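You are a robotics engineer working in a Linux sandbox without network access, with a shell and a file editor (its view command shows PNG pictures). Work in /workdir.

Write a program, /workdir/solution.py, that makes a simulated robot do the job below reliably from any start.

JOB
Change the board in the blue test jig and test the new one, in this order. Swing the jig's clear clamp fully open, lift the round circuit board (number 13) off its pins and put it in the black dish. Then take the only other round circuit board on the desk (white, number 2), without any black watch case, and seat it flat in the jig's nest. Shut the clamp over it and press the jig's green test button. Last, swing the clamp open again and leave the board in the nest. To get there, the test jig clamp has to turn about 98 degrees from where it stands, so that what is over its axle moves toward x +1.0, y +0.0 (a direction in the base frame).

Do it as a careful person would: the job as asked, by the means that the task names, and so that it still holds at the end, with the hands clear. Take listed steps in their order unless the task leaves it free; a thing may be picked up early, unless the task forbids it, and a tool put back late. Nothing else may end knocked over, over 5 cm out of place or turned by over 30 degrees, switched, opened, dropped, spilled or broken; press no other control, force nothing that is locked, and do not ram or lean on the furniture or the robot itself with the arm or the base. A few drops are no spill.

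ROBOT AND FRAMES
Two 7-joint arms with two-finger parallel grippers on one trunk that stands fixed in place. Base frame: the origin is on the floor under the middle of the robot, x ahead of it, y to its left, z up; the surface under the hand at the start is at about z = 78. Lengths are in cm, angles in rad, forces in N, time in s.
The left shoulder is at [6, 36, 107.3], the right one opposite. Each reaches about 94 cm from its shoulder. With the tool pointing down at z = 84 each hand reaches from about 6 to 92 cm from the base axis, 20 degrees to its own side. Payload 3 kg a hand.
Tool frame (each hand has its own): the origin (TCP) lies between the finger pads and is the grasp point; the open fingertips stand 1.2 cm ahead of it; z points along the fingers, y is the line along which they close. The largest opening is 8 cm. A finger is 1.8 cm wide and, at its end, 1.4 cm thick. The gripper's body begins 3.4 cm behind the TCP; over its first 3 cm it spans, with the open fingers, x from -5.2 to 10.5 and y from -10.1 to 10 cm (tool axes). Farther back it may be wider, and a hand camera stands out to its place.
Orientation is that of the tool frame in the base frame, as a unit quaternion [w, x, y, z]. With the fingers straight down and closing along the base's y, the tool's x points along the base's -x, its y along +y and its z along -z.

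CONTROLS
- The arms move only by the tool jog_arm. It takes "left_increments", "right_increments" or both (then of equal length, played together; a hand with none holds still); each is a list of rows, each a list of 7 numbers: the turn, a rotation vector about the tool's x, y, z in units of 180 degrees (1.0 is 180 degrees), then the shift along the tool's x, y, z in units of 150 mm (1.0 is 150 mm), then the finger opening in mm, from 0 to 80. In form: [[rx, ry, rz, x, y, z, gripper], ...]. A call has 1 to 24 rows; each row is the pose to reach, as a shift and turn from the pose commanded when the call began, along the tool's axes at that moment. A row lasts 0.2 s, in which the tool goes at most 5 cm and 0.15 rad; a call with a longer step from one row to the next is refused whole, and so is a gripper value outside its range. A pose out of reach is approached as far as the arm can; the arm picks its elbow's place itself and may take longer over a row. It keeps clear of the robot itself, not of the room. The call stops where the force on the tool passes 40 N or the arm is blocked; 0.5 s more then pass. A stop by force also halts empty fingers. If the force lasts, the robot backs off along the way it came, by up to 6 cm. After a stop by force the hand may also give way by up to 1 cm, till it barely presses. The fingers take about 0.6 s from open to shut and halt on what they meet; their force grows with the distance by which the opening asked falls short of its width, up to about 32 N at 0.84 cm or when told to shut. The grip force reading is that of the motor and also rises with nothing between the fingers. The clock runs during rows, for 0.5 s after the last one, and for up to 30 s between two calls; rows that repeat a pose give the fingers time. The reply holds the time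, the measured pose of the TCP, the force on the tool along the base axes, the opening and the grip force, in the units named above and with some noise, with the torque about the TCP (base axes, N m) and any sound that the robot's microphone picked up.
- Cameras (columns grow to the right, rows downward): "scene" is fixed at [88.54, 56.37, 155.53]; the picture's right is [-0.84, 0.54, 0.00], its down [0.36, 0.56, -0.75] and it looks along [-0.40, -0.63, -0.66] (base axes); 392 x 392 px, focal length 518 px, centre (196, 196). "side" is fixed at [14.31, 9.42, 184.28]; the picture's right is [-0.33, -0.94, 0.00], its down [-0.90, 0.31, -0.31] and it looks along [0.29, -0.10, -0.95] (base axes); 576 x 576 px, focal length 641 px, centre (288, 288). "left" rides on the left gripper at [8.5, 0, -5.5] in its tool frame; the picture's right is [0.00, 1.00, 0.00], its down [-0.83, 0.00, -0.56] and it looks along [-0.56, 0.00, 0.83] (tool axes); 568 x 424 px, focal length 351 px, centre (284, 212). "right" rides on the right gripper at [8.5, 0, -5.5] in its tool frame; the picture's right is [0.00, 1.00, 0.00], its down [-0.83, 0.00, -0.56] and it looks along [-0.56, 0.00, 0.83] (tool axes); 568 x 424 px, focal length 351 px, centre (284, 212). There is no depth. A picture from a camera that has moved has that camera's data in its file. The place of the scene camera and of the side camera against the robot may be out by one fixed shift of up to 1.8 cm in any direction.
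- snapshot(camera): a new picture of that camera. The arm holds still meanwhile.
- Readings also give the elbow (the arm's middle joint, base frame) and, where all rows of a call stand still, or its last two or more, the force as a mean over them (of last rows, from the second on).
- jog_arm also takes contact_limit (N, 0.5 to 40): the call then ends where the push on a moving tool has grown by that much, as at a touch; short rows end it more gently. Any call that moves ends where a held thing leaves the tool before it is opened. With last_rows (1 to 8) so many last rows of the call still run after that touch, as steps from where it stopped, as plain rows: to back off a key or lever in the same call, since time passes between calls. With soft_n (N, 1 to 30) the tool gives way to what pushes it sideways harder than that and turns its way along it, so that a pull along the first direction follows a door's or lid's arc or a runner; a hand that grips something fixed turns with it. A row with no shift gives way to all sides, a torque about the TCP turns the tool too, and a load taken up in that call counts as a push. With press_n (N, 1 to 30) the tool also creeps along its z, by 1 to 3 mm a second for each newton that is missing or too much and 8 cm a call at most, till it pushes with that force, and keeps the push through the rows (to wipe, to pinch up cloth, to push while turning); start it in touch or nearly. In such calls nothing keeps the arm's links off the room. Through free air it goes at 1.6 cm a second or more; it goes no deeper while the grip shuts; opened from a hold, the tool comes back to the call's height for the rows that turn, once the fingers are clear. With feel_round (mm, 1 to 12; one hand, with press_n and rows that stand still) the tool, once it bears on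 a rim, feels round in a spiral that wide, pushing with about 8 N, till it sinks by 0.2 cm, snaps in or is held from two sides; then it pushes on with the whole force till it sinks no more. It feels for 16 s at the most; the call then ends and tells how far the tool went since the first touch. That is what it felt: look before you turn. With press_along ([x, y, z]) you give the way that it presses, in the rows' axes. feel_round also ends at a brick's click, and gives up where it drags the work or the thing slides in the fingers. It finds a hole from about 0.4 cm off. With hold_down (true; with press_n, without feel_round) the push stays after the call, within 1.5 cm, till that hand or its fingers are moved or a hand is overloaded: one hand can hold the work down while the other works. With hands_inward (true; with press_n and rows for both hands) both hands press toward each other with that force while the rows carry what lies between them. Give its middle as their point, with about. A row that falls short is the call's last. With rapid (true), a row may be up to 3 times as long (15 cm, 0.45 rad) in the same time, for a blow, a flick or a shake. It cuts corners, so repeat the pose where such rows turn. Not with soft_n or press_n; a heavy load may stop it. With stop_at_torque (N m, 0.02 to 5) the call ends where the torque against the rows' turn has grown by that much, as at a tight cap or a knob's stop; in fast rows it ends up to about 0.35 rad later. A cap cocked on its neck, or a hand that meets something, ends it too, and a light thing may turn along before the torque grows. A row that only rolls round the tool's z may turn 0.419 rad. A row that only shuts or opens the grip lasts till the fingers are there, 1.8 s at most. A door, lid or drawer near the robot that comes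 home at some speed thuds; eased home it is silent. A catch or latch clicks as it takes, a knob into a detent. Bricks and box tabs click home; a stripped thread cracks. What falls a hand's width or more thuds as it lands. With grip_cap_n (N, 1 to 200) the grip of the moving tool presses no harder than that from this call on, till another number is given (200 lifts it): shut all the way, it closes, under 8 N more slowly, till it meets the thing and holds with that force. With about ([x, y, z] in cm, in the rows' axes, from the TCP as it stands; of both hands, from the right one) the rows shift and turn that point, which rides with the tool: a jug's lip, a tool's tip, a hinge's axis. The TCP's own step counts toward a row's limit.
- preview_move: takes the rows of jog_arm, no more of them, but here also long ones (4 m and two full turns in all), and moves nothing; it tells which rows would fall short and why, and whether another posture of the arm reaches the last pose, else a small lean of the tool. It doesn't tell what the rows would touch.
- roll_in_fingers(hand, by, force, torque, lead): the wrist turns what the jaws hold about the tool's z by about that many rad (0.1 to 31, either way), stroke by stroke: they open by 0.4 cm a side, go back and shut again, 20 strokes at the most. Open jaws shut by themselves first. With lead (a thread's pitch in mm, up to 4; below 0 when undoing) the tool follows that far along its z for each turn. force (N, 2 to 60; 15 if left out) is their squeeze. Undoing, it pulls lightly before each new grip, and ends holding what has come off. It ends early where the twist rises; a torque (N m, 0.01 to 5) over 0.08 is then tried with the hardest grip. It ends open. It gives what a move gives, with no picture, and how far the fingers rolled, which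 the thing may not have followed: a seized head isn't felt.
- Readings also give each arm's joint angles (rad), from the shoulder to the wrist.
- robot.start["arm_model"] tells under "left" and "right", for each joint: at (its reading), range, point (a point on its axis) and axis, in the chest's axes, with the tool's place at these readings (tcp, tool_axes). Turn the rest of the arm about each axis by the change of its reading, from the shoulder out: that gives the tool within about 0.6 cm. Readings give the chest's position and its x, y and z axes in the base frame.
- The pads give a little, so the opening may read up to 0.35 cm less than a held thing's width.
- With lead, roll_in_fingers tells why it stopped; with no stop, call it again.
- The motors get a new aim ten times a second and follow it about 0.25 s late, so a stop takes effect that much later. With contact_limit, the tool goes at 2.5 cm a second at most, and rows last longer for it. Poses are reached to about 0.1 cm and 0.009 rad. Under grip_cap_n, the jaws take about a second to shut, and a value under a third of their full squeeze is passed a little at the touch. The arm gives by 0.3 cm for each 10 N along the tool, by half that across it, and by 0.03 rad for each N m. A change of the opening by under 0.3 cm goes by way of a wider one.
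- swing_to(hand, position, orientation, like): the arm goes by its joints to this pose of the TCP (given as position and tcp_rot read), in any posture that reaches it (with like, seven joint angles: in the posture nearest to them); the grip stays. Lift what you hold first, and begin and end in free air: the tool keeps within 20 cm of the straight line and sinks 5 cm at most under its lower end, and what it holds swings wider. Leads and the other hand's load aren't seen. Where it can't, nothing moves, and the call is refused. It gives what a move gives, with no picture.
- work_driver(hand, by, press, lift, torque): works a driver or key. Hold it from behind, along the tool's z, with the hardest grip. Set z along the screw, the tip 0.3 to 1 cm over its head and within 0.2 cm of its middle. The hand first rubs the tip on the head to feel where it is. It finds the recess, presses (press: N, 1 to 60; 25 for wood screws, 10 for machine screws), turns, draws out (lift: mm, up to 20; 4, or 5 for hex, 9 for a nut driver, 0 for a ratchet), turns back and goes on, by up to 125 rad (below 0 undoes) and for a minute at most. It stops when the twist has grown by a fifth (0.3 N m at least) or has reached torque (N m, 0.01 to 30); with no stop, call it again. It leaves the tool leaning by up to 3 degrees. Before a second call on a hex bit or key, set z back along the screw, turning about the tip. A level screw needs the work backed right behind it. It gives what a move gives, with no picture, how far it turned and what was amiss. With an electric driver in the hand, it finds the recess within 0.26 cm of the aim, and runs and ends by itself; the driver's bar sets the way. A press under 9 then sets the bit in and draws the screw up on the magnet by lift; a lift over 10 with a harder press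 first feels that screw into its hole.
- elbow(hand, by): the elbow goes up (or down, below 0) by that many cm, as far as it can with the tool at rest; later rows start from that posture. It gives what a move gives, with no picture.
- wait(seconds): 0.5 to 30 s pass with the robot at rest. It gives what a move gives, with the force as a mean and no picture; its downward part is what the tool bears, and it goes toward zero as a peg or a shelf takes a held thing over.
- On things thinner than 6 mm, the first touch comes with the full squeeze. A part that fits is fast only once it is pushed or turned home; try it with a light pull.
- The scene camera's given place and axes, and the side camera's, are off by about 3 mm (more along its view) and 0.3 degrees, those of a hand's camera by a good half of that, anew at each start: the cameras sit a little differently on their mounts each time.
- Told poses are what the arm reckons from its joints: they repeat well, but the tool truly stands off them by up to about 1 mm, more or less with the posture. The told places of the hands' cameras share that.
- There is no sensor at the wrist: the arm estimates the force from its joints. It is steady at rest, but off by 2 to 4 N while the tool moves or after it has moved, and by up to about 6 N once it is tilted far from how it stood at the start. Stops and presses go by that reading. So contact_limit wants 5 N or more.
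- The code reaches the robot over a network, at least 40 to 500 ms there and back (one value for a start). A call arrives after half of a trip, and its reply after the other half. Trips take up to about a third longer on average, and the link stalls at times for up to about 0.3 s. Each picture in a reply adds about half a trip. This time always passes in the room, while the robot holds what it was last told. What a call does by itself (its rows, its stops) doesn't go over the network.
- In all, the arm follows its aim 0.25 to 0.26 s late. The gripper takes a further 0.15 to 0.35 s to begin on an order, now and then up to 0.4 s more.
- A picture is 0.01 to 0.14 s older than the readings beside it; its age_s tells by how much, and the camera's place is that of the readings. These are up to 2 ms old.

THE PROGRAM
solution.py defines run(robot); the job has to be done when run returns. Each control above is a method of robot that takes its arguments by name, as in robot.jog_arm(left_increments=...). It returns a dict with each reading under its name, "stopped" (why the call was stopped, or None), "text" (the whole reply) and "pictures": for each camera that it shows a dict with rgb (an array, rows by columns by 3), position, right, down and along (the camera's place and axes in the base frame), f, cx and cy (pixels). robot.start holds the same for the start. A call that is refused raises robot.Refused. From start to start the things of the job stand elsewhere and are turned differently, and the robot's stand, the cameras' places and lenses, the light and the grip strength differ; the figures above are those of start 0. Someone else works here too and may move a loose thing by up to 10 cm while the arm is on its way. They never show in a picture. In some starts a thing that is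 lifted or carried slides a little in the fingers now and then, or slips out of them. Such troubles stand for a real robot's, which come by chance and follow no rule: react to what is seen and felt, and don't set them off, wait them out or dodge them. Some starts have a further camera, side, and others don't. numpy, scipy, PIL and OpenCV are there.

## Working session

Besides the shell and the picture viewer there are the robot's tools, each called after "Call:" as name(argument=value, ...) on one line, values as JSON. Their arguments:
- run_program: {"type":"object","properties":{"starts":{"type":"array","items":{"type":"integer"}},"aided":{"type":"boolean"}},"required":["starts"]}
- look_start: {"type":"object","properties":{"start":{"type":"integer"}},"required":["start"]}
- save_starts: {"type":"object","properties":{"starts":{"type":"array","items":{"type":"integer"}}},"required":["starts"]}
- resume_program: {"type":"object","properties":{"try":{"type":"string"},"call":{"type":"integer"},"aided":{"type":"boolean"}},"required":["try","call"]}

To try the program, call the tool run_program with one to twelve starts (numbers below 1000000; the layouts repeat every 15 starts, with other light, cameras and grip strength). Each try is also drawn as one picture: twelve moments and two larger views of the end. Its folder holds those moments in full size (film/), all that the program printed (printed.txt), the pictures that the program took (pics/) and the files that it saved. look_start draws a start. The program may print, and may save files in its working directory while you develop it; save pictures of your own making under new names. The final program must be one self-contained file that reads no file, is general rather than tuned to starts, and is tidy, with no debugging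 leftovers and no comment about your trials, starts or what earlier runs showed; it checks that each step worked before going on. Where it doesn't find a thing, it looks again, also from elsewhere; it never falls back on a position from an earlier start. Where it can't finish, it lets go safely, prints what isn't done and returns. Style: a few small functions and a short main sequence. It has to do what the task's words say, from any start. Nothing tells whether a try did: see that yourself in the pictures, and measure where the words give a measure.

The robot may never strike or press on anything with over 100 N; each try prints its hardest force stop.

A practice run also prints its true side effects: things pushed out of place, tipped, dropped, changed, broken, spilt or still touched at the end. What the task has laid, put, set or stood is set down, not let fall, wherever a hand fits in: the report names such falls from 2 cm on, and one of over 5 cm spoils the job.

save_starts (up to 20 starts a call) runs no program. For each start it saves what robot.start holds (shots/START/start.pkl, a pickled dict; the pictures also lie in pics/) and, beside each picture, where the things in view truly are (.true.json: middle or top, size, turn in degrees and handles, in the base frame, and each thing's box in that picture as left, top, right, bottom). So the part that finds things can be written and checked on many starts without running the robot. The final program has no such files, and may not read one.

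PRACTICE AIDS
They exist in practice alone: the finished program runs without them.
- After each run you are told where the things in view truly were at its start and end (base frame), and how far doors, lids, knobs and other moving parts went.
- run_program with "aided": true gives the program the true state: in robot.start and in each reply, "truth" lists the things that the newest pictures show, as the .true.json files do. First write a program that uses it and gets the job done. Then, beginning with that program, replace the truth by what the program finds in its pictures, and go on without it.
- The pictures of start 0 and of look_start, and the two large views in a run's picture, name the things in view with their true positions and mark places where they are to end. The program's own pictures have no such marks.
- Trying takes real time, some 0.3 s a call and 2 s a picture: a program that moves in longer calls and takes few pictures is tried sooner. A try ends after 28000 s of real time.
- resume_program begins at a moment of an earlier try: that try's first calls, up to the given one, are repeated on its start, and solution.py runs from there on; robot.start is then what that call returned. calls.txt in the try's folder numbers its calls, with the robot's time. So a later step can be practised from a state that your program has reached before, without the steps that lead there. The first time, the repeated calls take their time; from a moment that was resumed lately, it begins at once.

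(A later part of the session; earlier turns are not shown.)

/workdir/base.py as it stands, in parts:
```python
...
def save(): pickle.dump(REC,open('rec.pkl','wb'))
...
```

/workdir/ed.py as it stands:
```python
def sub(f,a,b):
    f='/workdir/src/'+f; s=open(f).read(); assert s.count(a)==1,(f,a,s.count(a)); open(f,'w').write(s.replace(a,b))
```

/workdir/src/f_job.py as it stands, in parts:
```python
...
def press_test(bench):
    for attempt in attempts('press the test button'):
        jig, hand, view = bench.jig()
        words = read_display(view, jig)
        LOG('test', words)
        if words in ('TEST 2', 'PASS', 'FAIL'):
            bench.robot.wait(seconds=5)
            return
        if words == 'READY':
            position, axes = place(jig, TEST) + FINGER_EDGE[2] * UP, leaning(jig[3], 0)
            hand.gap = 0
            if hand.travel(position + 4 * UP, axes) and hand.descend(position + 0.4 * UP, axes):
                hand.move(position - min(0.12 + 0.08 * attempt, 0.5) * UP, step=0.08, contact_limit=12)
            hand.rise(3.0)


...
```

Call:
run_program(starts=[45,46,47,48,49,50,51,52,53,54])

```text
start 45: the program ran to its end; ended at 319 s after 146 calls; force stops 0; side effects: none; picture: runs/047_start45/film.png
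truly, at the start (base frame, cm): test jig clamp middle [66.7, 11.5, 83.7], turned to 0.0 degrees (shut 0.0, open 100.0); circuit board middle [66.7, 11.5, 82.5], turned -90.0 degrees; parts dish middle [30.3, -4.6, 79.2], turned 9.0 degrees; circuit board middle [74.6, -20.7, 79.5], turned -90.0 degrees; test jig nest top [66.7, 11.5, 82.0], turned -90.0 degrees; test jig test button middle [58.4, 8.5, 82.1], slid to -0.0 (shut 0.0, open 0.2); lamp head middle [87.3, -36.2, 115.4], turned to -0.0 degrees (shut 0.0, open 80.0); wristwatch middle [67.1, -20.2, 80.2], turned -90.0 degrees; top gift box lid middle [73.2, -49.5, 94.5], turned to -0.0 degrees (shut 0.0, open 150.0); first part of the holed strap middle [69.4, -22.7, 79.6], turned to 0.3 degrees (shut -40.0, open 40.0); charger middle [56.5, 31.5, 79.7], turned -90.0 degrees; charger power switch middle [53.7, 39.9, 81.7], slid to 0.0 (shut 0.0, open 1.2); test jig flash button middle [58.4, 12.9, 82.1], slid to -0.0 (shut 0.0, open 0.2); first part of the stud strap middle [68.2, -16.6, 79.6], turned to -0.3 degrees (shut -40.0, open 40.0); second part of the holed strap middle [71.4, -21.7, 79.2], turned to 0.4 degrees (shut -40.0, open 40.0); test jig power switch middle [54.5, 7.9, 82.7], slid to 1.2 (shut 0.0, open 1.2)
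truly, at the end (base frame, cm): test jig clamp middle [71.0, 11.7, 87.1], turned to 100.0 degrees (shut 0.0, open 100.0); circuit board middle [30.5, -4.6, 78.8], turned -90.0 degrees; parts dish middle [30.3, -4.6, 79.2], turned 9.0 degrees; circuit board middle [66.6, 11.7, 82.5], turned -39.0 degrees; test jig nest top [66.6, 11.6, 82.0], turned -90.0 degrees; test jig test button middle [58.3, 8.6, 82.1], slid to -0.0 (shut 0.0, open 0.2); charger middle [56.5, 31.5, 79.7], turned -90.0 degrees; build list middle [56.0, -30.7, 78.0], its own corners [[51.8, -19.5, 78.0], [48.9, -40.3, 78.0], [60.3, -41.9, 78.0], [63.2, -21.1, 78.0]], 100% lying open; top gift box lid middle [73.2, -49.5, 94.5], turned to -0.0 degrees (shut 0.0, open 150.0); top gift box middle [73.5, -49.6, 91.8], turned -96.0 degrees; middle gift box lid middle [73.6, -49.1, 89.0], turned to -0.0 degrees (shut 0.0, open 150.0); twin-tip probe middle [68.0, 34.9, 78.6], turned -90.0 degrees; test jig flash button middle [58.3, 13.0, 82.1], slid to -0.0 (shut 0.0, open 0.2); middle gift box middle [73.9, -49.1, 86.3], turned -94.0 degrees; wristwatch middle [67.1, -20.2, 80.1], turned -90.0 degrees; bottom gift box lid middle [73.1, -48.9, 83.4], turned to -0.0 degrees (shut 0.0, open 150.0)
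truly, parts that move: test jig clamp turns from 0 (shut) to 100 (open) degrees: 0 at the start, 0 to 100 on the way, 100 at the end; test jig test button slides from 0 (shut) to 2 (open) mm: -0 at the start, -0 to 1.7 on the way, -0 at the end; lamp head turns from 0 (shut) to 80 (open) degrees: -0 at the start, -0 to -0 on the way, -0 at the end; top gift box lid turns from 0 (shut) to 150 (open) degrees: -0 at the start, -0 to -0 on the way, -0 at the end; first part of the holed strap turns from -40 (shut) to 40 (open) degrees: 0.3 at the start, 0.3 to 1.8 on the way, 1.8 at the end; charger power switch slides from 0 (shut) to 12 (open) mm: 0 at the start, 0 to 0 on the way, 0 at the end; test jig flash button slides from 0 (shut) to 2 (open) mm: -0 at the start, -0 to -0 on the way, -0 at the end; first part of the stud strap turns from -40 (shut) to 40 (open) degrees: -0.3 at the start, -1 to -0.3 on the way, -1 at the end

start 46: the program ran to its end; ended at 278 s after 145 calls; force stops 0; side effects: none; picture: runs/047_start46/film.png
truly, at the start (base frame, cm): test jig clamp middle [66.7, 21.5, 83.7], turned to 0.0 degrees (shut 0.0, open 100.0); circuit board middle [66.7, 21.5, 82.5], turned -90.0 degrees; parts dish middle [43.0, 21.2, 79.2], turned 41.0 degrees; circuit board middle [74.6, -10.7, 79.5], turned -90.0 degrees; test jig nest top [66.7, 21.5, 82.0], turned -90.0 degrees; test jig test button middle [58.4, 18.5, 82.1], slid to -0.0 (shut 0.0, open 0.2); charger power switch middle [53.7, 49.9, 81.7], slid to 0.0 (shut 0.0, open 1.2); charger middle [56.5, 41.5, 79.7], turned -90.0 degrees; twin-tip probe middle [68.0, 44.9, 78.6], turned -90.0 degrees; test jig flash button middle [58.4, 22.9, 82.1], slid to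 -0.0 (shut 0.0, open 0.2); test jig power switch middle [54.5, 17.9, 82.7], slid to 1.2 (shut 0.0, open 1.2); probe lead middle [73.4, 48.5, 78.7]; multimeter dial middle [73.1, 58.5, 82.1], turned to 0.0 degrees (shut 0.0, open 120.0); test jig erase button middle [58.4, 14.1, 82.1], slid to -0.0 (shut 0.0, open 0.2); test jig middle [61.5, 18.5, 80.9], turned -90.0 degrees; build list middle [56.0, -20.7, 78.0], its own corners [[51.8, -9.5, 78.0], [48.9, -30.3, 78.0], [60.3, -31.9, 78.0], [63.2, -11.1, 78.0]], 100% lying open
truly, at the end (base frame, cm): test jig clamp middle [70.9, 21.8, 87.1], turned to 100.0 degrees (shut 0.0, open 100.0); circuit board middle [43.3, 21.2, 78.8], turned -87.0 degrees; parts dish middle [43.0, 21.2, 79.2], turned 41.0 degrees; circuit board middle [66.6, 21.7, 82.5], turned -39.0 degrees; test jig nest top [66.6, 21.7, 82.0], turned -89.0 degrees; test jig test button middle [58.3, 18.5, 82.1], slid to -0.0 (shut 0.0, open 0.2); top gift box lid middle [73.2, -39.5, 94.5], turned to -0.0 degrees (shut 0.0, open 150.0); charger middle [56.5, 41.5, 79.7], turned -90.0 degrees; charger power switch middle [53.7, 49.9, 81.7], slid to 0.0 (shut 0.0, open 1.2); test jig flash button middle [58.3, 22.9, 82.1], slid to -0.0 (shut 0.0, open 0.2); top gift box middle [73.4, -39.6, 91.8], turned -96.0 degrees; test jig power switch middle [54.5, 17.9, 82.7], slid to 1.2 (shut 0.0, open 1.2); build list middle [56.0, -20.7, 78.0], its own corners [[51.8, -9.5, 78.0], [48.9, -30.3, 78.0], [60.3, -31.9, 78.0], [63.2, -11.1, 78.0]], 100% lying open; middle gift box middle [73.8, -39.1, 86.3], turned -94.0 degrees; antistatic brush middle [56.9, -52.5, 78.6], turned 0.0 degrees; test jig middle [61.4, 18.6, 80.9], turned -89.0 degrees
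truly, parts that move: test jig clamp turns from 0 (shut) to 100 (open) degrees: 0 at the start, 0 to 100 on the way, 100 at the end; test jig test button slides from 0 (shut) to 2 (open) mm: -0 at the start, -0 to 2 on the way, -0 at the end; charger power switch slides from 0 (shut) to 12 (open) mm: 0 at the start, 0 to 0 on the way, 0 at the end; test jig flash button slides from 0 (shut) to 2 (open) mm: -0 at the start, -0 to -0 on the way, -0 at the end; test jig power switch slides from 0 (shut) to 12 (open) mm: 12 at the start, 12 to 12 on the way, 12 at the end; multimeter dial turns from 0 (shut) to 120 (open) degrees: 0 at the start, 0 to 0 on the way, 0 at the end; test jig erase button slides from 0 (shut) to 2 (open) mm: -0 at the start, -0 to -0 on the way, -0 at the end; first part of the stud strap turns from -40 (shut) to 40 (open) degrees: -0.3 at the start, -0.3 to -0.3 on the way, -0.3 at the end

start 47: the program ran to its end; ended at 339 s after 141 calls; force stops 0; side effects: none; picture: runs/047_start47/film.png
truly, at the start (base frame, cm): test jig clamp middle [66.7, 16.5, 83.7], turned to 0.0 degrees (shut 0.0, open 100.0); circuit board middle [66.7, 16.5, 82.5], turned -90.0 degrees; parts dish middle [31.1, 1.1, 79.2], turned -106.0 degrees; circuit board middle [74.6, -15.7, 79.5], turned -90.0 degrees; test jig nest top [66.7, 16.5, 82.0], turned -90.0 degrees; test jig test button middle [58.4, 13.5, 82.1], slid to -0.0 (shut 0.0, open 0.2); test jig flash button middle [58.4, 17.9, 82.1], slid to -0.0 (shut 0.0, open 0.2); charger middle [56.5, 36.5, 79.7], turned -90.0 degrees; test jig power switch middle [54.5, 12.9, 82.7], slid to 1.2 (shut 0.0, open 1.2); charger power switch middle [53.7, 44.9, 81.7], slid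 to 0.0 (shut 0.0, open 1.2); wristwatch middle [67.1, -15.2, 80.2], turned -90.0 degrees; first part of the holed strap middle [69.4, -17.8, 79.6], turned to 0.3 degrees (shut -40.0, open 40.0); first part of the stud strap middle [68.2, -11.7, 79.6], turned to -0.3 degrees (shut -40.0, open 40.0); second part of the holed strap middle [71.4, -16.8, 79.2], turned to 0.4 degrees (shut -40.0, open 40.0); top gift box lid middle [73.2, -44.5, 94.5], turned to -0.0 degrees (shut 0.0, open 150.0); test jig middle [61.5, 13.5, 80.9], turned -90.0 degrees
truly, at the end (base frame, cm): test jig clamp middle [70.9, 16.8, 87.1], turned to 100.0 degrees (shut 0.0, open 100.0); circuit board middle [31.3, 1.3, 78.8], turned -90.0 degrees; parts dish middle [31.1, 1.1, 79.2], turned -106.0 degrees; circuit board middle [66.6, 16.7, 82.5], turned -39.0 degrees; test jig nest top [66.6, 16.7, 82.0], turned -89.0 degrees; test jig test button middle [58.3, 13.5, 82.1], slid to -0.0 (shut 0.0, open 0.2); charger middle [56.5, 36.5, 79.7], turned -90.0 degrees; top gift box lid middle [73.2, -44.5, 94.5], turned to -0.0 degrees (shut 0.0, open 150.0); top gift box middle [73.4, -44.6, 91.8], turned -96.0 degrees; build list middle [56.0, -25.7, 78.0], its own corners [[51.8, -14.5, 78.0], [48.9, -35.3, 78.0], [60.3, -36.9, 78.0], [63.2, -16.1, 78.0]], 100% lying open; test jig flash button middle [58.2, 17.9, 82.1], slid to -0.0 (shut 0.0, open 0.2); middle gift box lid middle [73.6, -44.1, 89.0], turned to -0.0 degrees (shut 0.0, open 150.0); test jig power switch middle [54.4, 12.8, 82.7], slid to 1.2 (shut 0.0, open 1.2); middle gift box middle [73.8, -44.1, 86.3], turned -94.0 degrees; twin-tip probe middle [68.0, 39.9, 78.6], turned -90.0 degrees; bottom gift box lid middle [73.1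, -43.9, 83.4], turned to -0.0 degrees (shut 0.0, open 150.0)
truly, parts that move: test jig clamp turns from 0 (shut) to 100 (open) degrees: 0 at the start, 0 to 100 on the way, 100 at the end; test jig test button slides from 0 (shut) to 2 (open) mm: -0 at the start, -0 to 1.2 on the way, -0 at the end; test jig flash button slides from 0 (shut) to 2 (open) mm: -0 at the start, -0 to -0 on the way, -0 at the end; test jig power switch slides from 0 (shut) to 12 (open) mm: 12 at the start, 12 to 12 on the way, 12 at the end; charger power switch slides from 0 (shut) to 12 (open) mm: 0 at the start, 0 to 0 on the way, 0 at the end; first part of the holed strap turns from -40 (shut) to 40 (open) degrees: 0.3 at the start, 0.3 to 0.3 on the way, 0.3 at the end; first part of the stud strap turns from -40 (shut) to 40 (open) degrees: -0.3 at the start, -0.3 to -0.3 on the way, -0.3 at the end; second part of the holed strap turns from -40 (shut) to 40 (open) degrees: 0.4 at the start, 0.4 to 0.4 on the way, 0.4 at the end

start 48: the program ran to its end; ended at 315 s after 150 calls; force stops 0; side effects: none; picture: runs/047_start48/film.png
truly, at the start (base frame, cm): test jig clamp middle [66.7, 16.5, 83.7], turned to 0.0 degrees (shut 0.0, open 100.0); circuit board middle [66.7, 16.5, 82.5], turned -90.0 degrees; parts dish middle [40.5, 25.8, 79.2], turned -58.0 degrees; circuit board middle [74.6, -15.7, 79.5], turned -90.0 degrees; test jig nest top [66.7, 16.5, 82.0], turned -90.0 degrees; test jig test button middle [58.4, 13.5, 82.1], slid to -0.0 (shut 0.0, open 0.2); test jig flash button middle [58.4, 17.9, 82.1], slid to -0.0 (shut 0.0, open 0.2); test jig power switch middle [54.5, 12.9, 82.7], slid to 1.2 (shut 0.0, open 1.2);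 wristwatch middle [67.1, -15.2, 80.2], turned -90.0 degrees; first part of the holed strap middle [69.4, -17.8, 79.6], turned to 0.3 degrees (shut -40.0, open 40.0); charger middle [56.5, 36.5, 79.7], turned -90.0 degrees; second part of the holed strap middle [71.4, -16.8, 79.2], turned to 0.4 degrees (shut -40.0, open 40.0); first part of the stud strap middle [68.2, -11.7, 79.6], turned to -0.3 degrees (shut -40.0, open 40.0); third part of the holed strap middle [72.6, -14.7, 79.0], turned to 0.1 degrees (shut -40.0, open 40.0); second part of the stud strap middle [70.2, -10.5, 79.1], turned to -0.1 degrees (shut -40.0, open 40.0); watch case middle [74.3, -19.9, 78.6], turned 32.0 degrees
truly, at the end (base frame, cm): test jig clamp middle [71.1, 16.4, 87.1], turned to 100.0 degrees (shut 0.0, open 100.0); circuit board middle [40.9, 25.7, 78.8], turned -88.0 degrees; parts dish middle [40.5, 25.8, 79.2], turned -58.0 degrees; circuit board middle [66.7, 16.4, 82.5], turned -43.0 degrees; test jig nest top [66.7, 16.4, 82.0], turned -90.0 degrees; test jig test button middle [58.4, 13.5, 82.1], slid to -0.0 (shut 0.0, open 0.2); charger power switch middle [53.7, 44.9, 81.7], slid to 0.0 (shut 0.0, open 1.2); charger middle [56.5, 36.5, 79.7], turned -90.0 degrees; top gift box lid middle [73.2, -44.5, 94.5], turned to -0.0 degrees (shut 0.0, open 150.0); top gift box middle [73.4, -44.6, 91.8], turned -96.0 degrees; build list middle [56.0, -25.7, 78.0], its own corners [[51.8, -14.5, 78.0], [48.9, -35.3, 78.0], [60.3, -36.9, 78.0], [63.2, -16.1, 78.0]], 100% lying open; test jig flash button middle [58.4, 17.9, 82.1], slid to -0.0 (shut 0.0, open 0.2); middle gift box lid middle [73.6, -44.1, 89.0], turned to -0.0 degrees (shut 0.0, open 150.0); test jig power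 switch middle [54.5, 12.9, 82.7], slid to 1.2 (shut 0.0, open 1.2); middle gift box middle [73.8, -44.1, 86.3], turned -94.0 degrees; twin-tip probe middle [68.0, 39.9, 78.6], turned -90.0 degrees
truly, parts that move: test jig clamp turns from 0 (shut) to 100 (open) degrees: 0 at the start, 0 to 100 on the way, 100 at the end; test jig test button slides from 0 (shut) to 2 (open) mm: -0 at the start, -0 to 1.9 on the way, -0 at the end; test jig flash button slides from 0 (shut) to 2 (open) mm: -0 at the start, -0 to -0 on the way, -0 at the end; test jig power switch slides from 0 (shut) to 12 (open) mm: 12 at the start, 12 to 12 on the way, 12 at the end; first part of the holed strap turns from -40 (shut) to 40 (open) degrees: 0.3 at the start, 0.3 to 0.4 on the way, 0.4 at the end; second part of the holed strap turns from -40 (shut) to 40 (open) degrees: 0.4 at the start, 0.4 to 0.5 on the way, 0.5 at the end; first part of the stud strap turns from -40 (shut) to 40 (open) degrees: -0.3 at the start, -0.3 to -0.3 on the way, -0.3 at the end; third part of the holed strap turns from -40 (shut) to 40 (open) degrees: 0.1 at the start, 0.1 to 0.1 on the way, 0.1 at the end

start 49: the program ran to its end; ended at 289 s after 144 calls; force stops 0; side effects: none; picture: runs/047_start49/film.png
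truly, at the start (base frame, cm): test jig clamp middle [66.7, 16.5, 83.7], turned to 0.0 degrees (shut 0.0, open 100.0); circuit board middle [66.7, 16.5, 82.5], turned -90.0 degrees; parts dish middle [26.1, -13.3, 79.2], turned -78.0 degrees; circuit board middle [74.6, -15.7, 79.5], turned -90.0 degrees; test jig nest top [66.7, 16.5, 82.0], turned -90.0 degrees; test jig test button middle [58.4, 13.5, 82.1], slid to -0.0 (shut 0.0, open 0.2); build list middle [56.0, -25.7, 78.0], its own corners [[51.8, -14.5, 78.0], [48.9, -35.3, 78.0], [60.3, -36.9, 78.0], [63.2, -16.1, 78.0]], 100% lying open; wristwatch middle [67.1, -15.2, 80.2], turned -90.0 degrees; first part of the holed strap middle [69.4, -17.8, 79.6], turned to 0.3 degrees (shut -40.0, open 40.0); first part of the stud strap middle [68.2, -11.7, 79.6], turned to -0.3 degrees (shut -40.0, open 40.0); second part of the holed strap middle [71.4, -16.8, 79.2], turned to 0.4 degrees (shut -40.0, open 40.0); charger power switch middle [53.7, 44.9, 81.7], slid to 0.0 (shut 0.0, open 1.2); second part of the stud strap middle [70.2, -10.5, 79.1], turned to -0.1 degrees (shut -40.0, open 40.0); charger middle [56.5, 36.5, 79.7], turned -90.0 degrees; third part of the holed strap middle [72.6, -14.7, 79.0], turned to 0.1 degrees (shut -40.0, open 40.0); last part of the holed strap middle [73.1, -12.1, 79.0], turned to -0.0 degrees (shut -40.0, open 40.0)
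truly, at the end (base frame, cm): test jig clamp middle [71.1, 16.8, 87.1], turned to 100.0 degrees (shut 0.0, open 100.0); circuit board middle [26.4, -13.3, 78.8], turned -91.0 degrees; parts dish middle [26.1, -13.3, 79.2], turned -78.0 degrees; circuit board middle [66.7, 16.7, 82.5], turned -42.0 degrees; test jig nest top [66.7, 16.7, 82.0], turned -89.0 degrees; test jig test button middle [58.5, 13.6, 82.1], slid to -0.0 (shut 0.0, open 0.2); charger middle [56.5, 36.5, 79.7], turned -90.0 degrees; top gift box lid middle [73.2, -44.5, 94.5], turned to -0.0 degrees (shut 0.0, open 150.0); top gift box middle [73.4, -44.6, 91.8], turned -96.0 degrees; build list middle [56.0, -25.7, 78.0], its own corners [[51.8, -14.5, 78.0], [48.9, -35.3, 78.0], [60.3, -36.9, 78.0], [63.2, -16.1, 78.0]], 100% lying open; test jig flash button middle [58.4, 18.0, 82.1], slid to -0.0 (shut 0.0, open 0.2); middle gift box lid middle [73.6, -44.1, 89.0], turned to -0.0 degrees (shut 0.0, open 150.0); test jig power switch middle [54.6, 13.0, 82.7], slid to 1.2 (shut 0.0, open 1.2); middle gift box middle [73.8, -44.1, 86.3], turned -94.0 degrees; twin-tip probe middle [68.0, 39.9, 78.6], turned -90.0 degrees; bottom gift box lid middle [73.1, -43.9, 83.4], turned to -0.0 degrees (shut 0.0, open 150.0)
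truly, parts that move: test jig clamp turns from 0 (shut) to 100 (open) degrees: 0 at the start, 0 to 100 on the way, 100 at the end; test jig test button slides from 0 (shut) to 2 (open) mm: -0 at the start, -0 to 1.8 on the way, -0 at the end; first part of the holed strap turns from -40 (shut) to 40 (open) degrees: 0.3 at the start, 0.3 to 0.3 on the way, 0.3 at the end; first part of the stud strap turns from -40 (shut) to 40 (open) degrees: -0.3 at the start, -0.3 to -0.3 on the way, -0.3 at the end; second part of the holed strap turns from -40 (shut) to 40 (open) degrees: 0.4 at the start, 0.4 to 0.4 on the way, 0.4 at the end; charger power switch slides from 0 (shut) to 12 (open) mm: 0 at the start, 0 to 0 on the way, 0 at the end; second part of the stud strap turns from -40 (shut) to 40 (open) degrees: -0.1 at the start, -0.1 to -0.1 on the way, -0.1 at the end; third part of the holed strap turns from -40 (shut) to 40 (open) degrees: 0.1 at the start, 0.1 to 0.1 on the way, 0.1 at the end

start 50: the program ran to its end; ended at 345 s after 167 calls; force stops 0; side effects: none; picture: runs/047_start50/film.png
truly, at the start (base frame, cm): test jig clamp middle [66.7, 16.5, 83.7], turned to 0.0 degrees (shut 0.0, open 100.0); circuit board middle [66.7, 16.5, 82.5], turned -90.0 degrees; parts dish middle [32.1, -3.7, 79.2], turned 106.0 degrees; circuit board middle [74.6, -15.7, 79.5], turned -90.0 degrees; test jig nest top [66.7, 16.5, 82.0], turned -90.0 degrees; test jig test button middle [58.4, 13.5, 82.1], slid to -0.0 (shut 0.0, open 0.2); lamp head middle [87.3, -31.3, 115.4], turned to -0.0 degrees (shut 0.0, open 80.0); top gift box lid middle [73.2, -44.5, 94.5], turned to -0.0 degrees (shut 0.0, open 150.0); wristwatch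 middle [67.1, -15.2, 80.2], turned -90.0 degrees; first part of the holed strap middle [69.4, -17.8, 79.6], turned to 0.3 degrees (shut -40.0, open 40.0); second part of the holed strap middle [71.4, -16.8, 79.2], turned to 0.4 degrees (shut -40.0, open 40.0); charger middle [56.5, 36.5, 79.7], turned -90.0 degrees; test jig flash button middle [58.4, 17.9, 82.1], slid to -0.0 (shut 0.0, open 0.2); first part of the stud strap middle [68.2, -11.7, 79.6], turned to -0.3 degrees (shut -40.0, open 40.0); top gift box middle [73.4, -44.6, 91.8], turned -96.0 degrees; third part of the holed strap middle [72.6, -14.7, 79.0], turned to 0.1 degrees (shut -40.0, open 40.0)
truly, at the end (base frame, cm): test jig clamp middle [71.0, 16.6, 87.1], turned to 100.0 degrees (shut 0.0, open 100.0); circuit board middle [31.8, -3.8, 78.8], turned -89.0 degrees; parts dish middle [32.1, -3.7, 79.2], turned 106.0 degrees; circuit board middle [66.6, 16.6, 82.5], turned -39.0 degrees; test jig nest top [66.6, 16.6, 82.0], turned -90.0 degrees; test jig test button middle [58.3, 13.5, 82.1], slid to -0.0 (shut 0.0, open 0.2); charger middle [56.5, 36.5, 79.7], turned -90.0 degrees; top gift box lid middle [73.2, -44.5, 94.5], turned to -0.0 degrees (shut 0.0, open 150.0); top gift box middle [73.4, -44.6, 91.8], turned -96.0 degrees; build list middle [56.0, -25.7, 78.0], its own corners [[51.8, -14.5, 78.0], [48.9, -35.3, 78.0], [60.3, -36.9, 78.0], [63.2, -16.1, 78.0]], 100% lying open; test jig flash button middle [58.3, 17.9, 82.1], slid to -0.0 (shut 0.0, open 0.2); middle gift box lid middle [73.6, -44.1, 89.0], turned to -0.0 degrees (shut 0.0, open 150.0); test jig power switch middle [54.4, 12.9, 82.7], slid to 1.2 (shut 0.0, open 1.2); middle gift box middle [73.8, -44.1, 86.3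], turned -94.0 degrees; twin-tip probe middle [68.0, 39.9, 78.6], turned -90.0 degrees; bottom gift box lid middle [73.1, -43.9, 83.4], turned to -0.0 degrees (shut 0.0, open 150.0)
truly, parts that move: test jig clamp turns from 0 (shut) to 100 (open) degrees: 0 at the start, 0 to 100 on the way, 100 at the end; test jig test button slides from 0 (shut) to 2 (open) mm: -0 at the start, -0 to 1.7 on the way, -0 at the end; lamp head turns from 0 (shut) to 80 (open) degrees: -0 at the start, -0 to -0 on the way, -0 at the end; top gift box lid turns from 0 (shut) to 150 (open) degrees: -0 at the start, -0 to -0 on the way, -0 at the end; first part of the holed strap turns from -40 (shut) to 40 (open) degrees: 0.3 at the start, 0.3 to 0.3 on the way, 0.3 at the end; second part of the holed strap turns from -40 (shut) to 40 (open) degrees: 0.4 at the start, 0.4 to 0.4 on the way, 0.4 at the end; test jig flash button slides from 0 (shut) to 2 (open) mm: -0 at the start, -0 to -0 on the way, -0 at the end; first part of the stud strap turns from -40 (shut) to 40 (open) degrees: -0.3 at the start, -0.3 to -0.3 on the way, -0.3 at the end

start 51: the program ran to its end; ended at 279 s after 141 calls; force stops 0; side effects: none; picture: runs/047_start51/film.png
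truly, at the start (base frame, cm): test jig clamp middle [66.7, 11.5, 83.7], turned to 0.0 degrees (shut 0.0, open 100.0); circuit board middle [66.7, 11.5, 82.5], turned -90.0 degrees; parts dish middle [28.3, 1.9, 79.2], turned -88.0 degrees; circuit board middle [74.6, -20.7, 79.5], turned -90.0 degrees; test jig nest top [66.7, 11.5, 82.0], turned -90.0 degrees; test jig test button middle [58.4, 8.5, 82.1], slid to -0.0 (shut 0.0, open 0.2); charger power switch middle [53.7, 39.9, 81.7], slid to 0.0 (shut 0.0, open 1.2); charger middle [56.5, 31.5, 79.7], turned -90.0 degrees; wristwatch middle [67.1, -20.2, 80.2], turned -90.0 degrees; test jig flash button middle [58.4, 12.9, 82.1], slid to -0.0 (shut 0.0, open 0.2); first part of the stud strap middle [68.2, -16.7, 79.6], turned to -0.3 degrees (shut -40.0, open 40.0); first part of the holed strap middle [69.4, -22.8, 79.6], turned to 0.3 degrees (shut -40.0, open 40.0); build list middle [56.0, -30.7, 78.0], its own corners [[51.8, -19.5, 78.0], [48.9, -40.3, 78.0], [60.3, -41.9, 78.0], [63.2, -21.1, 78.0]], 100% lying open; twin-tip probe middle [68.0, 34.9, 78.6], turned -90.0 degrees; second part of the holed strap middle [71.4, -21.8, 79.2], turned to 0.4 degrees (shut -40.0, open 40.0); second part of the stud strap middle [70.2, -15.5, 79.1], turned to -0.1 degrees (shut -40.0, open 40.0)
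truly, at the end (base frame, cm): test jig clamp middle [71.0, 11.4, 87.1], turned to 100.0 degrees (shut 0.0, open 100.0); circuit board middle [28.4, 1.9, 78.8], turned -91.0 degrees; parts dish middle [28.3, 1.9, 79.2], turned -88.0 degrees; circuit board middle [66.6, 11.4, 82.5], turned -46.0 degrees; test jig nest top [66.7, 11.4, 82.0], turned -90.0 degrees; test jig test button middle [58.3, 8.5, 82.1], slid to -0.0 (shut 0.0, open 0.2); charger middle [56.5, 31.5, 79.7], turned -90.0 degrees; build list middle [56.0, -30.7, 78.0], its own corners [[51.8, -19.5, 78.0], [48.9, -40.3, 78.0], [60.3, -41.9, 78.0], [63.2, -21.1, 78.0]], 100% lying open; top gift box lid middle [73.2, -49.5, 94.5], turned to -0.0 degrees (shut 0.0, open 150.0); top gift box middle [73.4, -49.6, 91.8], turned -96.0 degrees; middle gift box lid middle [73.6, -49.1, 89.0], turned to -0.0 degrees (shut 0.0, open 150.0); twin-tip probe middle [68.0, 34.9, 78.6], turned -90.0 degrees; test jig flash button middle [58.4, 12.9, 82.1], slid to -0.0 (shut 0.0, open 0.2); middle gift box middle [73.8, -49.1, 86.3], turned -94.0 degrees; wristwatch middle [67.1, -20.2, 80.2], turned -90.0 degrees; bottom gift box lid middle [73.1, -48.9, 83.4], turned to -0.0 degrees (shut 0.0, open 150.0)
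truly, parts that move: test jig clamp turns from 0 (shut) to 100 (open) degrees: 0 at the start, 0 to 100 on the way, 100 at the end; test jig test button slides from 0 (shut) to 2 (open) mm: -0 at the start, -0 to 1.6 on the way, -0 at the end; charger power switch slides from 0 (shut) to 12 (open) mm: 0 at the start, 0 to 0 on the way, 0 at the end; test jig flash button slides from 0 (shut) to 2 (open) mm: -0 at the start, -0 to -0 on the way, -0 at the end; first part of the stud strap turns from -40 (shut) to 40 (open) degrees: -0.3 at the start, -0.3 to -0.3 on the way, -0.3 at the end; first part of the holed strap turns from -40 (shut) to 40 (open) degrees: 0.3 at the start, 0.3 to 0.4 on the way, 0.4 at the end; second part of the holed strap turns from -40 (shut) to 40 (open) degrees: 0.4 at the start, 0.4 to 0.5 on the way, 0.5 at the end; second part of the stud strap turns from -40 (shut) to 40 (open) degrees: -0.1 at the start, -0.1 to -0.1 on the way, -0.1 at the end

start 52: the program ran to its end; ended at 308 s after 138 calls; force stops 0; side effects: none; picture: runs/047_start52/film.png
truly, at the start (base frame, cm): test jig clamp middle [66.7, 11.5, 83.7], turned to 0.0 degrees (shut 0.0, open 100.0); circuit board middle [66.7, 11.5, 82.5], turned -90.0 degrees; parts dish middle [42.0, 19.2, 79.2], turned 65.0 degrees; circuit board middle [74.6, -20.7, 79.5], turned -90.0 degrees; test jig nest top [66.7, 11.5, 82.0], turned -90.0 degrees; test jig test button middle [58.4, 8.5, 82.1], slid to -0.0 (shut 0.0, open 0.2); wristwatch middle [67.1, -20.2, 80.2], turned -90.0 degrees; first part of the holed strap middle [69.4, -22.8, 79.6], turned to 0.3 degrees (shut -40.0, open 40.0); first part of the stud strap middle [68.2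, -16.7, 79.6], turned to -0.3 degrees (shut -40.0, open 40.0); charger power switch middle [53.7, 39.9, 81.7], slid to 0.0 (shut 0.0, open 1.2); second part of the holed strap middle [71.4, -21.8, 79.2], turned to 0.4 degrees (shut -40.0, open 40.0); second part of the stud strap middle [70.2, -15.5, 79.1], turned to -0.1 degrees (shut -40.0, open 40.0); third part of the holed strap middle [72.6, -19.7, 79.0], turned to 0.1 degrees (shut -40.0, open 40.0); last part of the holed strap middle [73.1, -17.1, 79.0], turned to -0.0 degrees (shut -40.0, open 40.0); top gift box lid middle [73.2, -49.5, 94.5], turned to -0.0 degrees (shut 0.0, open 150.0); third part of the stud strap middle [72.5, -15.5, 78.9], turned to 0.1 degrees (shut -40.0, open 40.0)
truly, at the end (base frame, cm): test jig clamp middle [71.0, 11.4, 87.1], turned to 100.0 degrees (shut 0.0, open 100.0); circuit board middle [42.2, 19.4, 78.8], turned -85.0 degrees; parts dish middle [42.0, 19.2, 79.2], turned 65.0 degrees; circuit board middle [66.7, 11.4, 82.5], turned -42.0 degrees; test jig nest top [66.7, 11.4, 82.0], turned -90.0 degrees; test jig test button middle [58.4, 8.4, 82.1], slid to -0.0 (shut 0.0, open 0.2); charger power switch middle [53.7, 39.9, 81.7], slid to 0.0 (shut 0.0, open 1.2); charger middle [56.5, 31.5, 79.7], turned -90.0 degrees; build list middle [56.0, -30.7, 78.0], its own corners [[51.8, -19.5, 78.0], [48.9, -40.3, 78.0], [60.3, -41.9, 78.0], [63.2, -21.1, 78.0]], 100% lying open; top gift box lid middle [73.2, -49.5, 94.5], turned to -0.0 degrees (shut 0.0, open 150.0); top gift box middle [73.4, -49.6, 91.8], turned -96.0 degrees; middle gift box lid middle [73.6, -49.1, 89.0], turned to -0.0 degrees (shut 0.0, open 150.0); twin-tip probe middle [68.0, 34.9, 78.6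], turned -90.0 degrees; test jig flash button middle [58.4, 12.8, 82.1], slid to -0.0 (shut 0.0, open 0.2); middle gift box middle [73.8, -49.1, 86.3], turned -94.0 degrees; wristwatch middle [67.1, -20.2, 80.2], turned -90.0 degrees
truly, parts that move: test jig clamp turns from 0 (shut) to 100 (open) degrees: 0 at the start, 0 to 100 on the way, 100 at the end; test jig test button slides from 0 (shut) to 2 (open) mm: -0 at the start, -0 to 1.7 on the way, -0 at the end; first part of the holed strap turns from -40 (shut) to 40 (open) degrees: 0.3 at the start, 0.3 to 0.7 on the way, 0.7 at the end; first part of the stud strap turns from -40 (shut) to 40 (open) degrees: -0.3 at the start, -0.3 to -0.3 on the way, -0.3 at the end; charger power switch slides from 0 (shut) to 12 (open) mm: 0 at the start, 0 to 0 on the way, 0 at the end; second part of the holed strap turns from -40 (shut) to 40 (open) degrees: 0.4 at the start, 0.4 to 0.8 on the way, 0.8 at the end; second part of the stud strap turns from -40 (shut) to 40 (open) degrees: -0.1 at the start, -0.1 to -0.1 on the way, -0.1 at the end; third part of the holed strap turns from -40 (shut) to 40 (open) degrees: 0.1 at the start, 0 to 0.1 on the way, 0 at the end

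start 53: the program ran to its end; ended at 360 s after 180 calls; force stops 0; side effects: none; picture: runs/047_start53/film.png
truly, at the start (base frame, cm): test jig clamp middle [66.7, 11.5, 83.7], turned to 0.0 degrees (shut 0.0, open 100.0); circuit board middle [66.7, 11.5, 82.5], turned -90.0 degrees; parts dish middle [35.8, -7.3, 79.2], turned 108.0 degrees; circuit board middle [74.6, -20.7, 79.5], turned -90.0 degrees; test jig nest top [66.7, 11.5, 82.0], turned -90.0 degrees; test jig test button middle [58.4, 8.5, 82.1], slid to -0.0 (shut 0.0, open 0.2); wristwatch middle [67.1, -20.2, 80.2], turned -90.0 degrees; first part of the stud strap middle [68.2, -16.7, 79.6], turned to -0.3 degrees (shut -40.0, open 40.0); first part of the holed strap middle [69.4, -22.8, 79.6], turned to 0.3 degrees (shut -40.0, open 40.0); charger middle [56.5, 31.5, 79.7], turned -90.0 degrees; second part of the stud strap middle [70.2, -15.5, 79.1], turned to -0.1 degrees (shut -40.0, open 40.0); charger power switch middle [53.7, 39.9, 81.7], slid to 0.0 (shut 0.0, open 1.2); build list middle [56.0, -30.7, 78.0], its own corners [[51.8, -19.5, 78.0], [48.9, -40.3, 78.0], [60.3, -41.9, 78.0], [63.2, -21.1, 78.0]], 100% lying open; second part of the holed strap middle [71.4, -21.8, 79.2], turned to 0.4 degrees (shut -40.0, open 40.0); test jig flash button middle [58.4, 12.9, 82.1], slid to -0.0 (shut 0.0, open 0.2); third part of the holed strap middle [72.6, -19.7, 79.0], turned to 0.1 degrees (shut -40.0, open 40.0)
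truly, at the end (base frame, cm): test jig clamp middle [70.9, 11.4, 87.1], turned to 100.0 degrees (shut 0.0, open 100.0); circuit board middle [36.0, -7.3, 78.8], turned -90.0 degrees; parts dish middle [35.8, -7.3, 79.2], turned 108.0 degrees; circuit board middle [66.6, 11.4, 82.5], turned -38.0 degrees; test jig nest top [66.6, 11.4, 82.0], turned -90.0 degrees; test jig test button middle [58.3, 8.4, 82.1], slid to -0.0 (shut 0.0, open 0.2); charger power switch middle [53.7, 39.9, 81.7], slid to 0.0 (shut 0.0, open 1.2); charger middle [56.5, 31.5, 79.7], turned -90.0 degrees; build list middle [56.0, -30.7, 78.0], its own corners [[51.8, -19.5, 78.0], [48.9, -40.3, 78.0], [60.3, -41.9, 78.0], [63.2, -21.1, 78.0]], 100% lying open; top gift box lid middle [73.2, -49.5, 94.5], turned to -0.0 degrees (shut 0.0, open 150.0); top gift box middle [73.4, -49.6, 91.8], turned -96.0 degrees; middle gift box lid middle [73.6, -49.1, 89.0], turned to -0.0 degrees (shut 0.0, open 150.0); twin-tip probe middle [68.0, 34.9, 78.6], turned -90.0 degrees; test jig flash button middle [58.3, 12.8, 82.1], slid to -0.0 (shut 0.0, open 0.2); wristwatch middle [67.1, -20.2, 80.2], turned -90.0 degrees; middle gift box middle [73.8, -49.1, 86.3], turned -94.0 degrees
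truly, parts that move: test jig clamp turns from 0 (shut) to 100 (open) degrees: 0 at the start, 0 to 100 on the way, 100 at the end; test jig test button slides from 0 (shut) to 2 (open) mm: -0 at the start, -0 to 1.8 on the way, -0 at the end; first part of the stud strap turns from -40 (shut) to 40 (open) degrees: -0.3 at the start, -0.3 to -0.3 on the way, -0.3 at the end; first part of the holed strap turns from -40 (shut) to 40 (open) degrees: 0.3 at the start, 0.3 to 0.3 on the way, 0.3 at the end; second part of the stud strap turns from -40 (shut) to 40 (open) degrees: -0.1 at the start, -0.1 to -0.1 on the way, -0.1 at the end; charger power switch slides from 0 (shut) to 12 (open) mm: 0 at the start, 0 to 0 on the way, 0 at the end; second part of the holed strap turns from -40 (shut) to 40 (open) degrees: 0.4 at the start, 0.4 to 0.4 on the way, 0.4 at the end; test jig flash button slides from 0 (shut) to 2 (open) mm: -0 at the start, -0 to -0 on the way, -0 at the end

start 54: the program ran to its end; ended at 338 s after 140 calls; force stops 0; side effects: none; picture: runs/047_start54/film.png
truly, at the start (base frame, cm): test jig clamp middle [71.7, 16.5, 83.7], turned to 0.0 degrees (shut 0.0, open 100.0); circuit board middle [71.7, 16.5, 82.5], turned -90.0 degrees; parts dish middle [34.0, 7.3, 79.2], turned -147.0 degrees; circuit board middle [79.6, -15.7, 79.5], turned -90.0 degrees; test jig nest top [71.7, 16.5, 82.0], turned -90.0 degrees; test jig test button middle [63.4, 13.5, 82.1], slid to -0.0 (shut 0.0, open 0.2); test jig power switch middle [59.5, 12.9, 82.7], slid to 1.2 (shut 0.0, open 1.2); test jig flash button middle [63.4, 17.9, 82.1], slid to -0.0 (shut 0.0, open 0.2); wristwatch middle [72.1, -15.2, 80.2],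 turned -90.0 degrees; charger middle [61.5, 36.5, 79.7], turned -90.0 degrees; first part of the stud strap middle [73.2, -11.7, 79.6], turned to -0.3 degrees (shut -40.0, open 40.0); build list middle [61.0, -25.7, 78.0], its own corners [[56.8, -14.5, 78.0], [53.9, -35.3, 78.0], [65.3, -36.9, 78.0], [68.2, -16.1, 78.0]], 100% lying open; charger power switch middle [58.7, 44.9, 81.7], slid to 0.0 (shut 0.0, open 1.2); first part of the holed strap middle [74.4, -17.8, 79.6], turned to 0.3 degrees (shut -40.0, open 40.0); second part of the stud strap middle [75.2, -10.5, 79.1], turned to -0.1 degrees (shut -40.0, open 40.0); test jig erase button middle [63.4, 9.1, 82.1], slid to -0.0 (shut 0.0, open 0.2)
truly, at the end (base frame, cm): test jig clamp middle [75.9, 16.8, 87.1], turned to 100.0 degrees (shut 0.0, open 100.0); circuit board middle [34.3, 7.3, 78.8], turned -88.0 degrees; parts dish middle [34.0, 7.3, 79.2], turned -147.0 degrees; circuit board middle [71.5, 16.7, 82.5], turned -38.0 degrees; test jig nest top [71.5, 16.7, 82.0], turned -89.0 degrees; test jig test button middle [63.3, 13.6, 82.1], slid to -0.0 (shut 0.0, open 0.2); charger power switch middle [58.7, 44.9, 81.7], slid to 0.0 (shut 0.0, open 1.2); charger middle [61.5, 36.5, 79.7], turned -90.0 degrees; build list middle [61.0, -25.7, 78.0], its own corners [[56.8, -14.5, 78.0], [53.9, -35.3, 78.0], [65.3, -36.9, 78.0], [68.2, -16.1, 78.0]], 100% lying open; top gift box lid middle [78.2, -44.5, 94.5], turned to -0.0 degrees (shut 0.0, open 150.0); test jig flash button middle [63.2, 18.0, 82.1], slid to -0.0 (shut 0.0, open 0.2); test jig power switch middle [59.4, 12.9, 82.7], slid to 1.2 (shut 0.0, open 1.2); top gift box middle [78.4, -44.6, 91.8], turned -96.0 degrees; middle gift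 box lid middle [78.6, -44.1, 89.0], turned to -0.0 degrees (shut 0.0, open 150.0); twin-tip probe middle [73.0, 39.9, 78.6], turned -90.0 degrees; antistatic brush middle [61.9, -57.5, 78.6], turned 0.0 degrees
truly, parts that move: test jig clamp turns from 0 (shut) to 100 (open) degrees: 0 at the start, 0 to 100 on the way, 100 at the end; test jig test button slides from 0 (shut) to 2 (open) mm: -0 at the start, -0 to 0.7 on the way, -0 at the end; test jig power switch slides from 0 (shut) to 12 (open) mm: 12 at the start, 12 to 12 on the way, 12 at the end; test jig flash button slides from 0 (shut) to 2 (open) mm: -0 at the start, -0 to -0 on the way, -0 at the end; first part of the stud strap turns from -40 (shut) to 40 (open) degrees: -0.3 at the start, -0.3 to -0.3 on the way, -0.3 at the end; charger power switch slides from 0 (shut) to 12 (open) mm: 0 at the start, 0 to 0 on the way, 0 at the end; first part of the holed strap turns from -40 (shut) to 40 (open) degrees: 0.3 at the start, 0.3 to 0.3 on the way, 0.3 at the end; second part of the stud strap turns from -40 (shut) to 40 (open) degrees: -0.1 at the start, -0.1 to -0.1 on the way, -0.1 at the end
```

```bash
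cd /workdir && ls runs/047_start54/pics | tail -8; tail -24 runs/047_start54/calls.txt | tr '\n' ';'; python3 - <<'E'
import glob
from PIL import Image
rows=[]
for s in (54,47):
    fs=sorted(glob.glob(f'runs/047_start{s}/pics/*.png'))[-5:]
    print(fs)
    rows.append([Image.open(f).convert('RGB').resize((341,254)) for f in fs])
W=Image.new('RGB',(341*5,254*2))
for j,r in enumerate(rows):
    for i,im in enumerate(r): W.paste(im,(341*i,254*j))
W.save('m_btn.png')
E
```

```text
142_left.json
142_left.png
152_left.json
152_left.png
156_left.json
156_left.png
170_left.json
170_left.png
117 282.1 s jog_arm;118 283.8 s jog_arm;119 285.4 s jog_arm;120 288.1 s jog_arm;121 290.3 s jog_arm;122 292.3 s jog_arm;123 292.9 s snapshot;124 299.2 s wait;125 300.8 s jog_arm;126 301.2 s snapshot;127 305.6 s jog_arm;128 307.9 s jog_arm;129 309.6 s jog_arm;130 311.1 s jog_arm;131 312.7 s jog_arm;132 316.9 s jog_arm;133 318.9 s jog_arm;134 324.7 s jog_arm;135 327.4 s jog_arm;136 330.0 s jog_arm;137 331.5 s jog_arm;138 333.5 s jog_arm;139 333.9 s snapshot;140 337.6 s jog_arm;['runs/047_start54/pics/140_left.png', 'runs/047_start54/pics/142_left.png', 'runs/047_start54/pics/152_left.png', 'runs/047_start54/pics/156_left.png', 'runs/047_start54/pics/170_left.png']
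['runs/047_start47/pics/141_left.png', 'runs/047_start47/pics/143_left.png', 'runs/047_start47/pics/153_left.png', 'runs/047_start47/pics/157_left.png', 'runs/047_start47/pics/170_left.png']
```

View /workdir/m_btn.png

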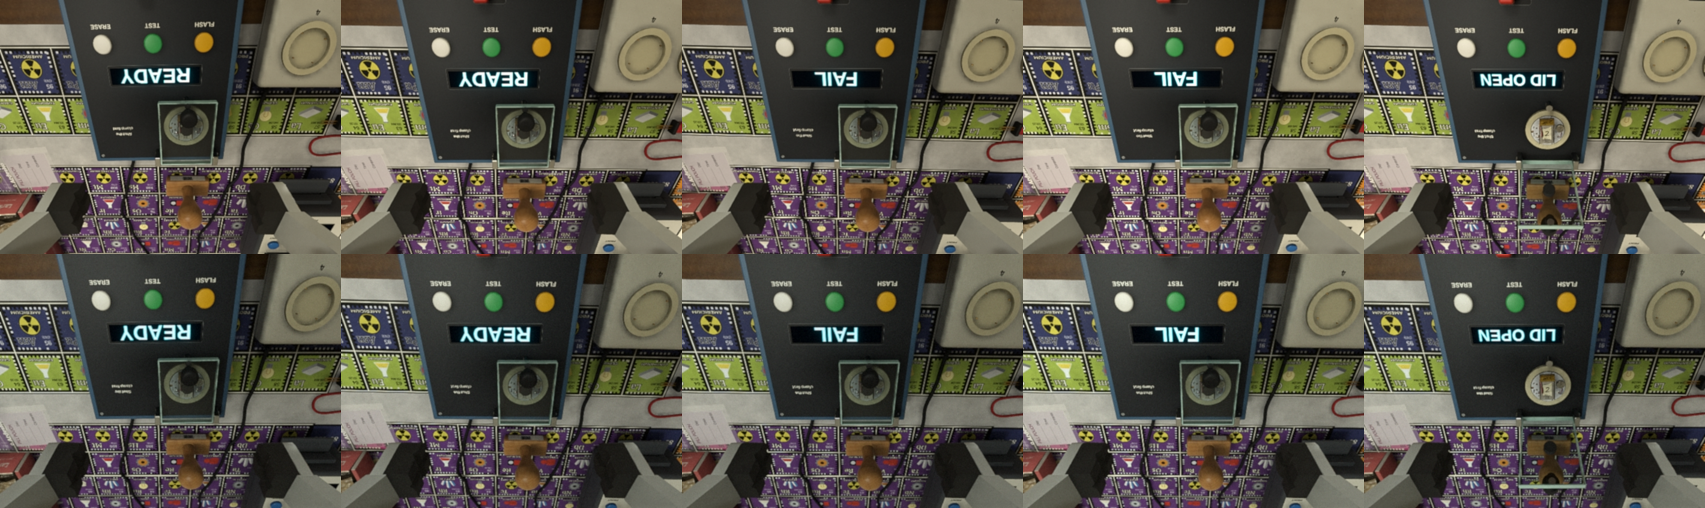

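```bash
cd /workdir && python3 - <<'E'
from ed import sub
sub('f_job.py',"min(0.12 + 0.08 * attempt, 0.5)","min(0.28 + 0.08 * attempt, 0.5)")
E
./b.sh final; cp solution.py final_v2.py; for s in 45 50 53; do echo $s; grep -c snapshot runs/047_start$s/calls.txt; cat runs/047_start$s/printed.txt; done
```

```text
1075 solution.py
45
29
50
32
53
36
```

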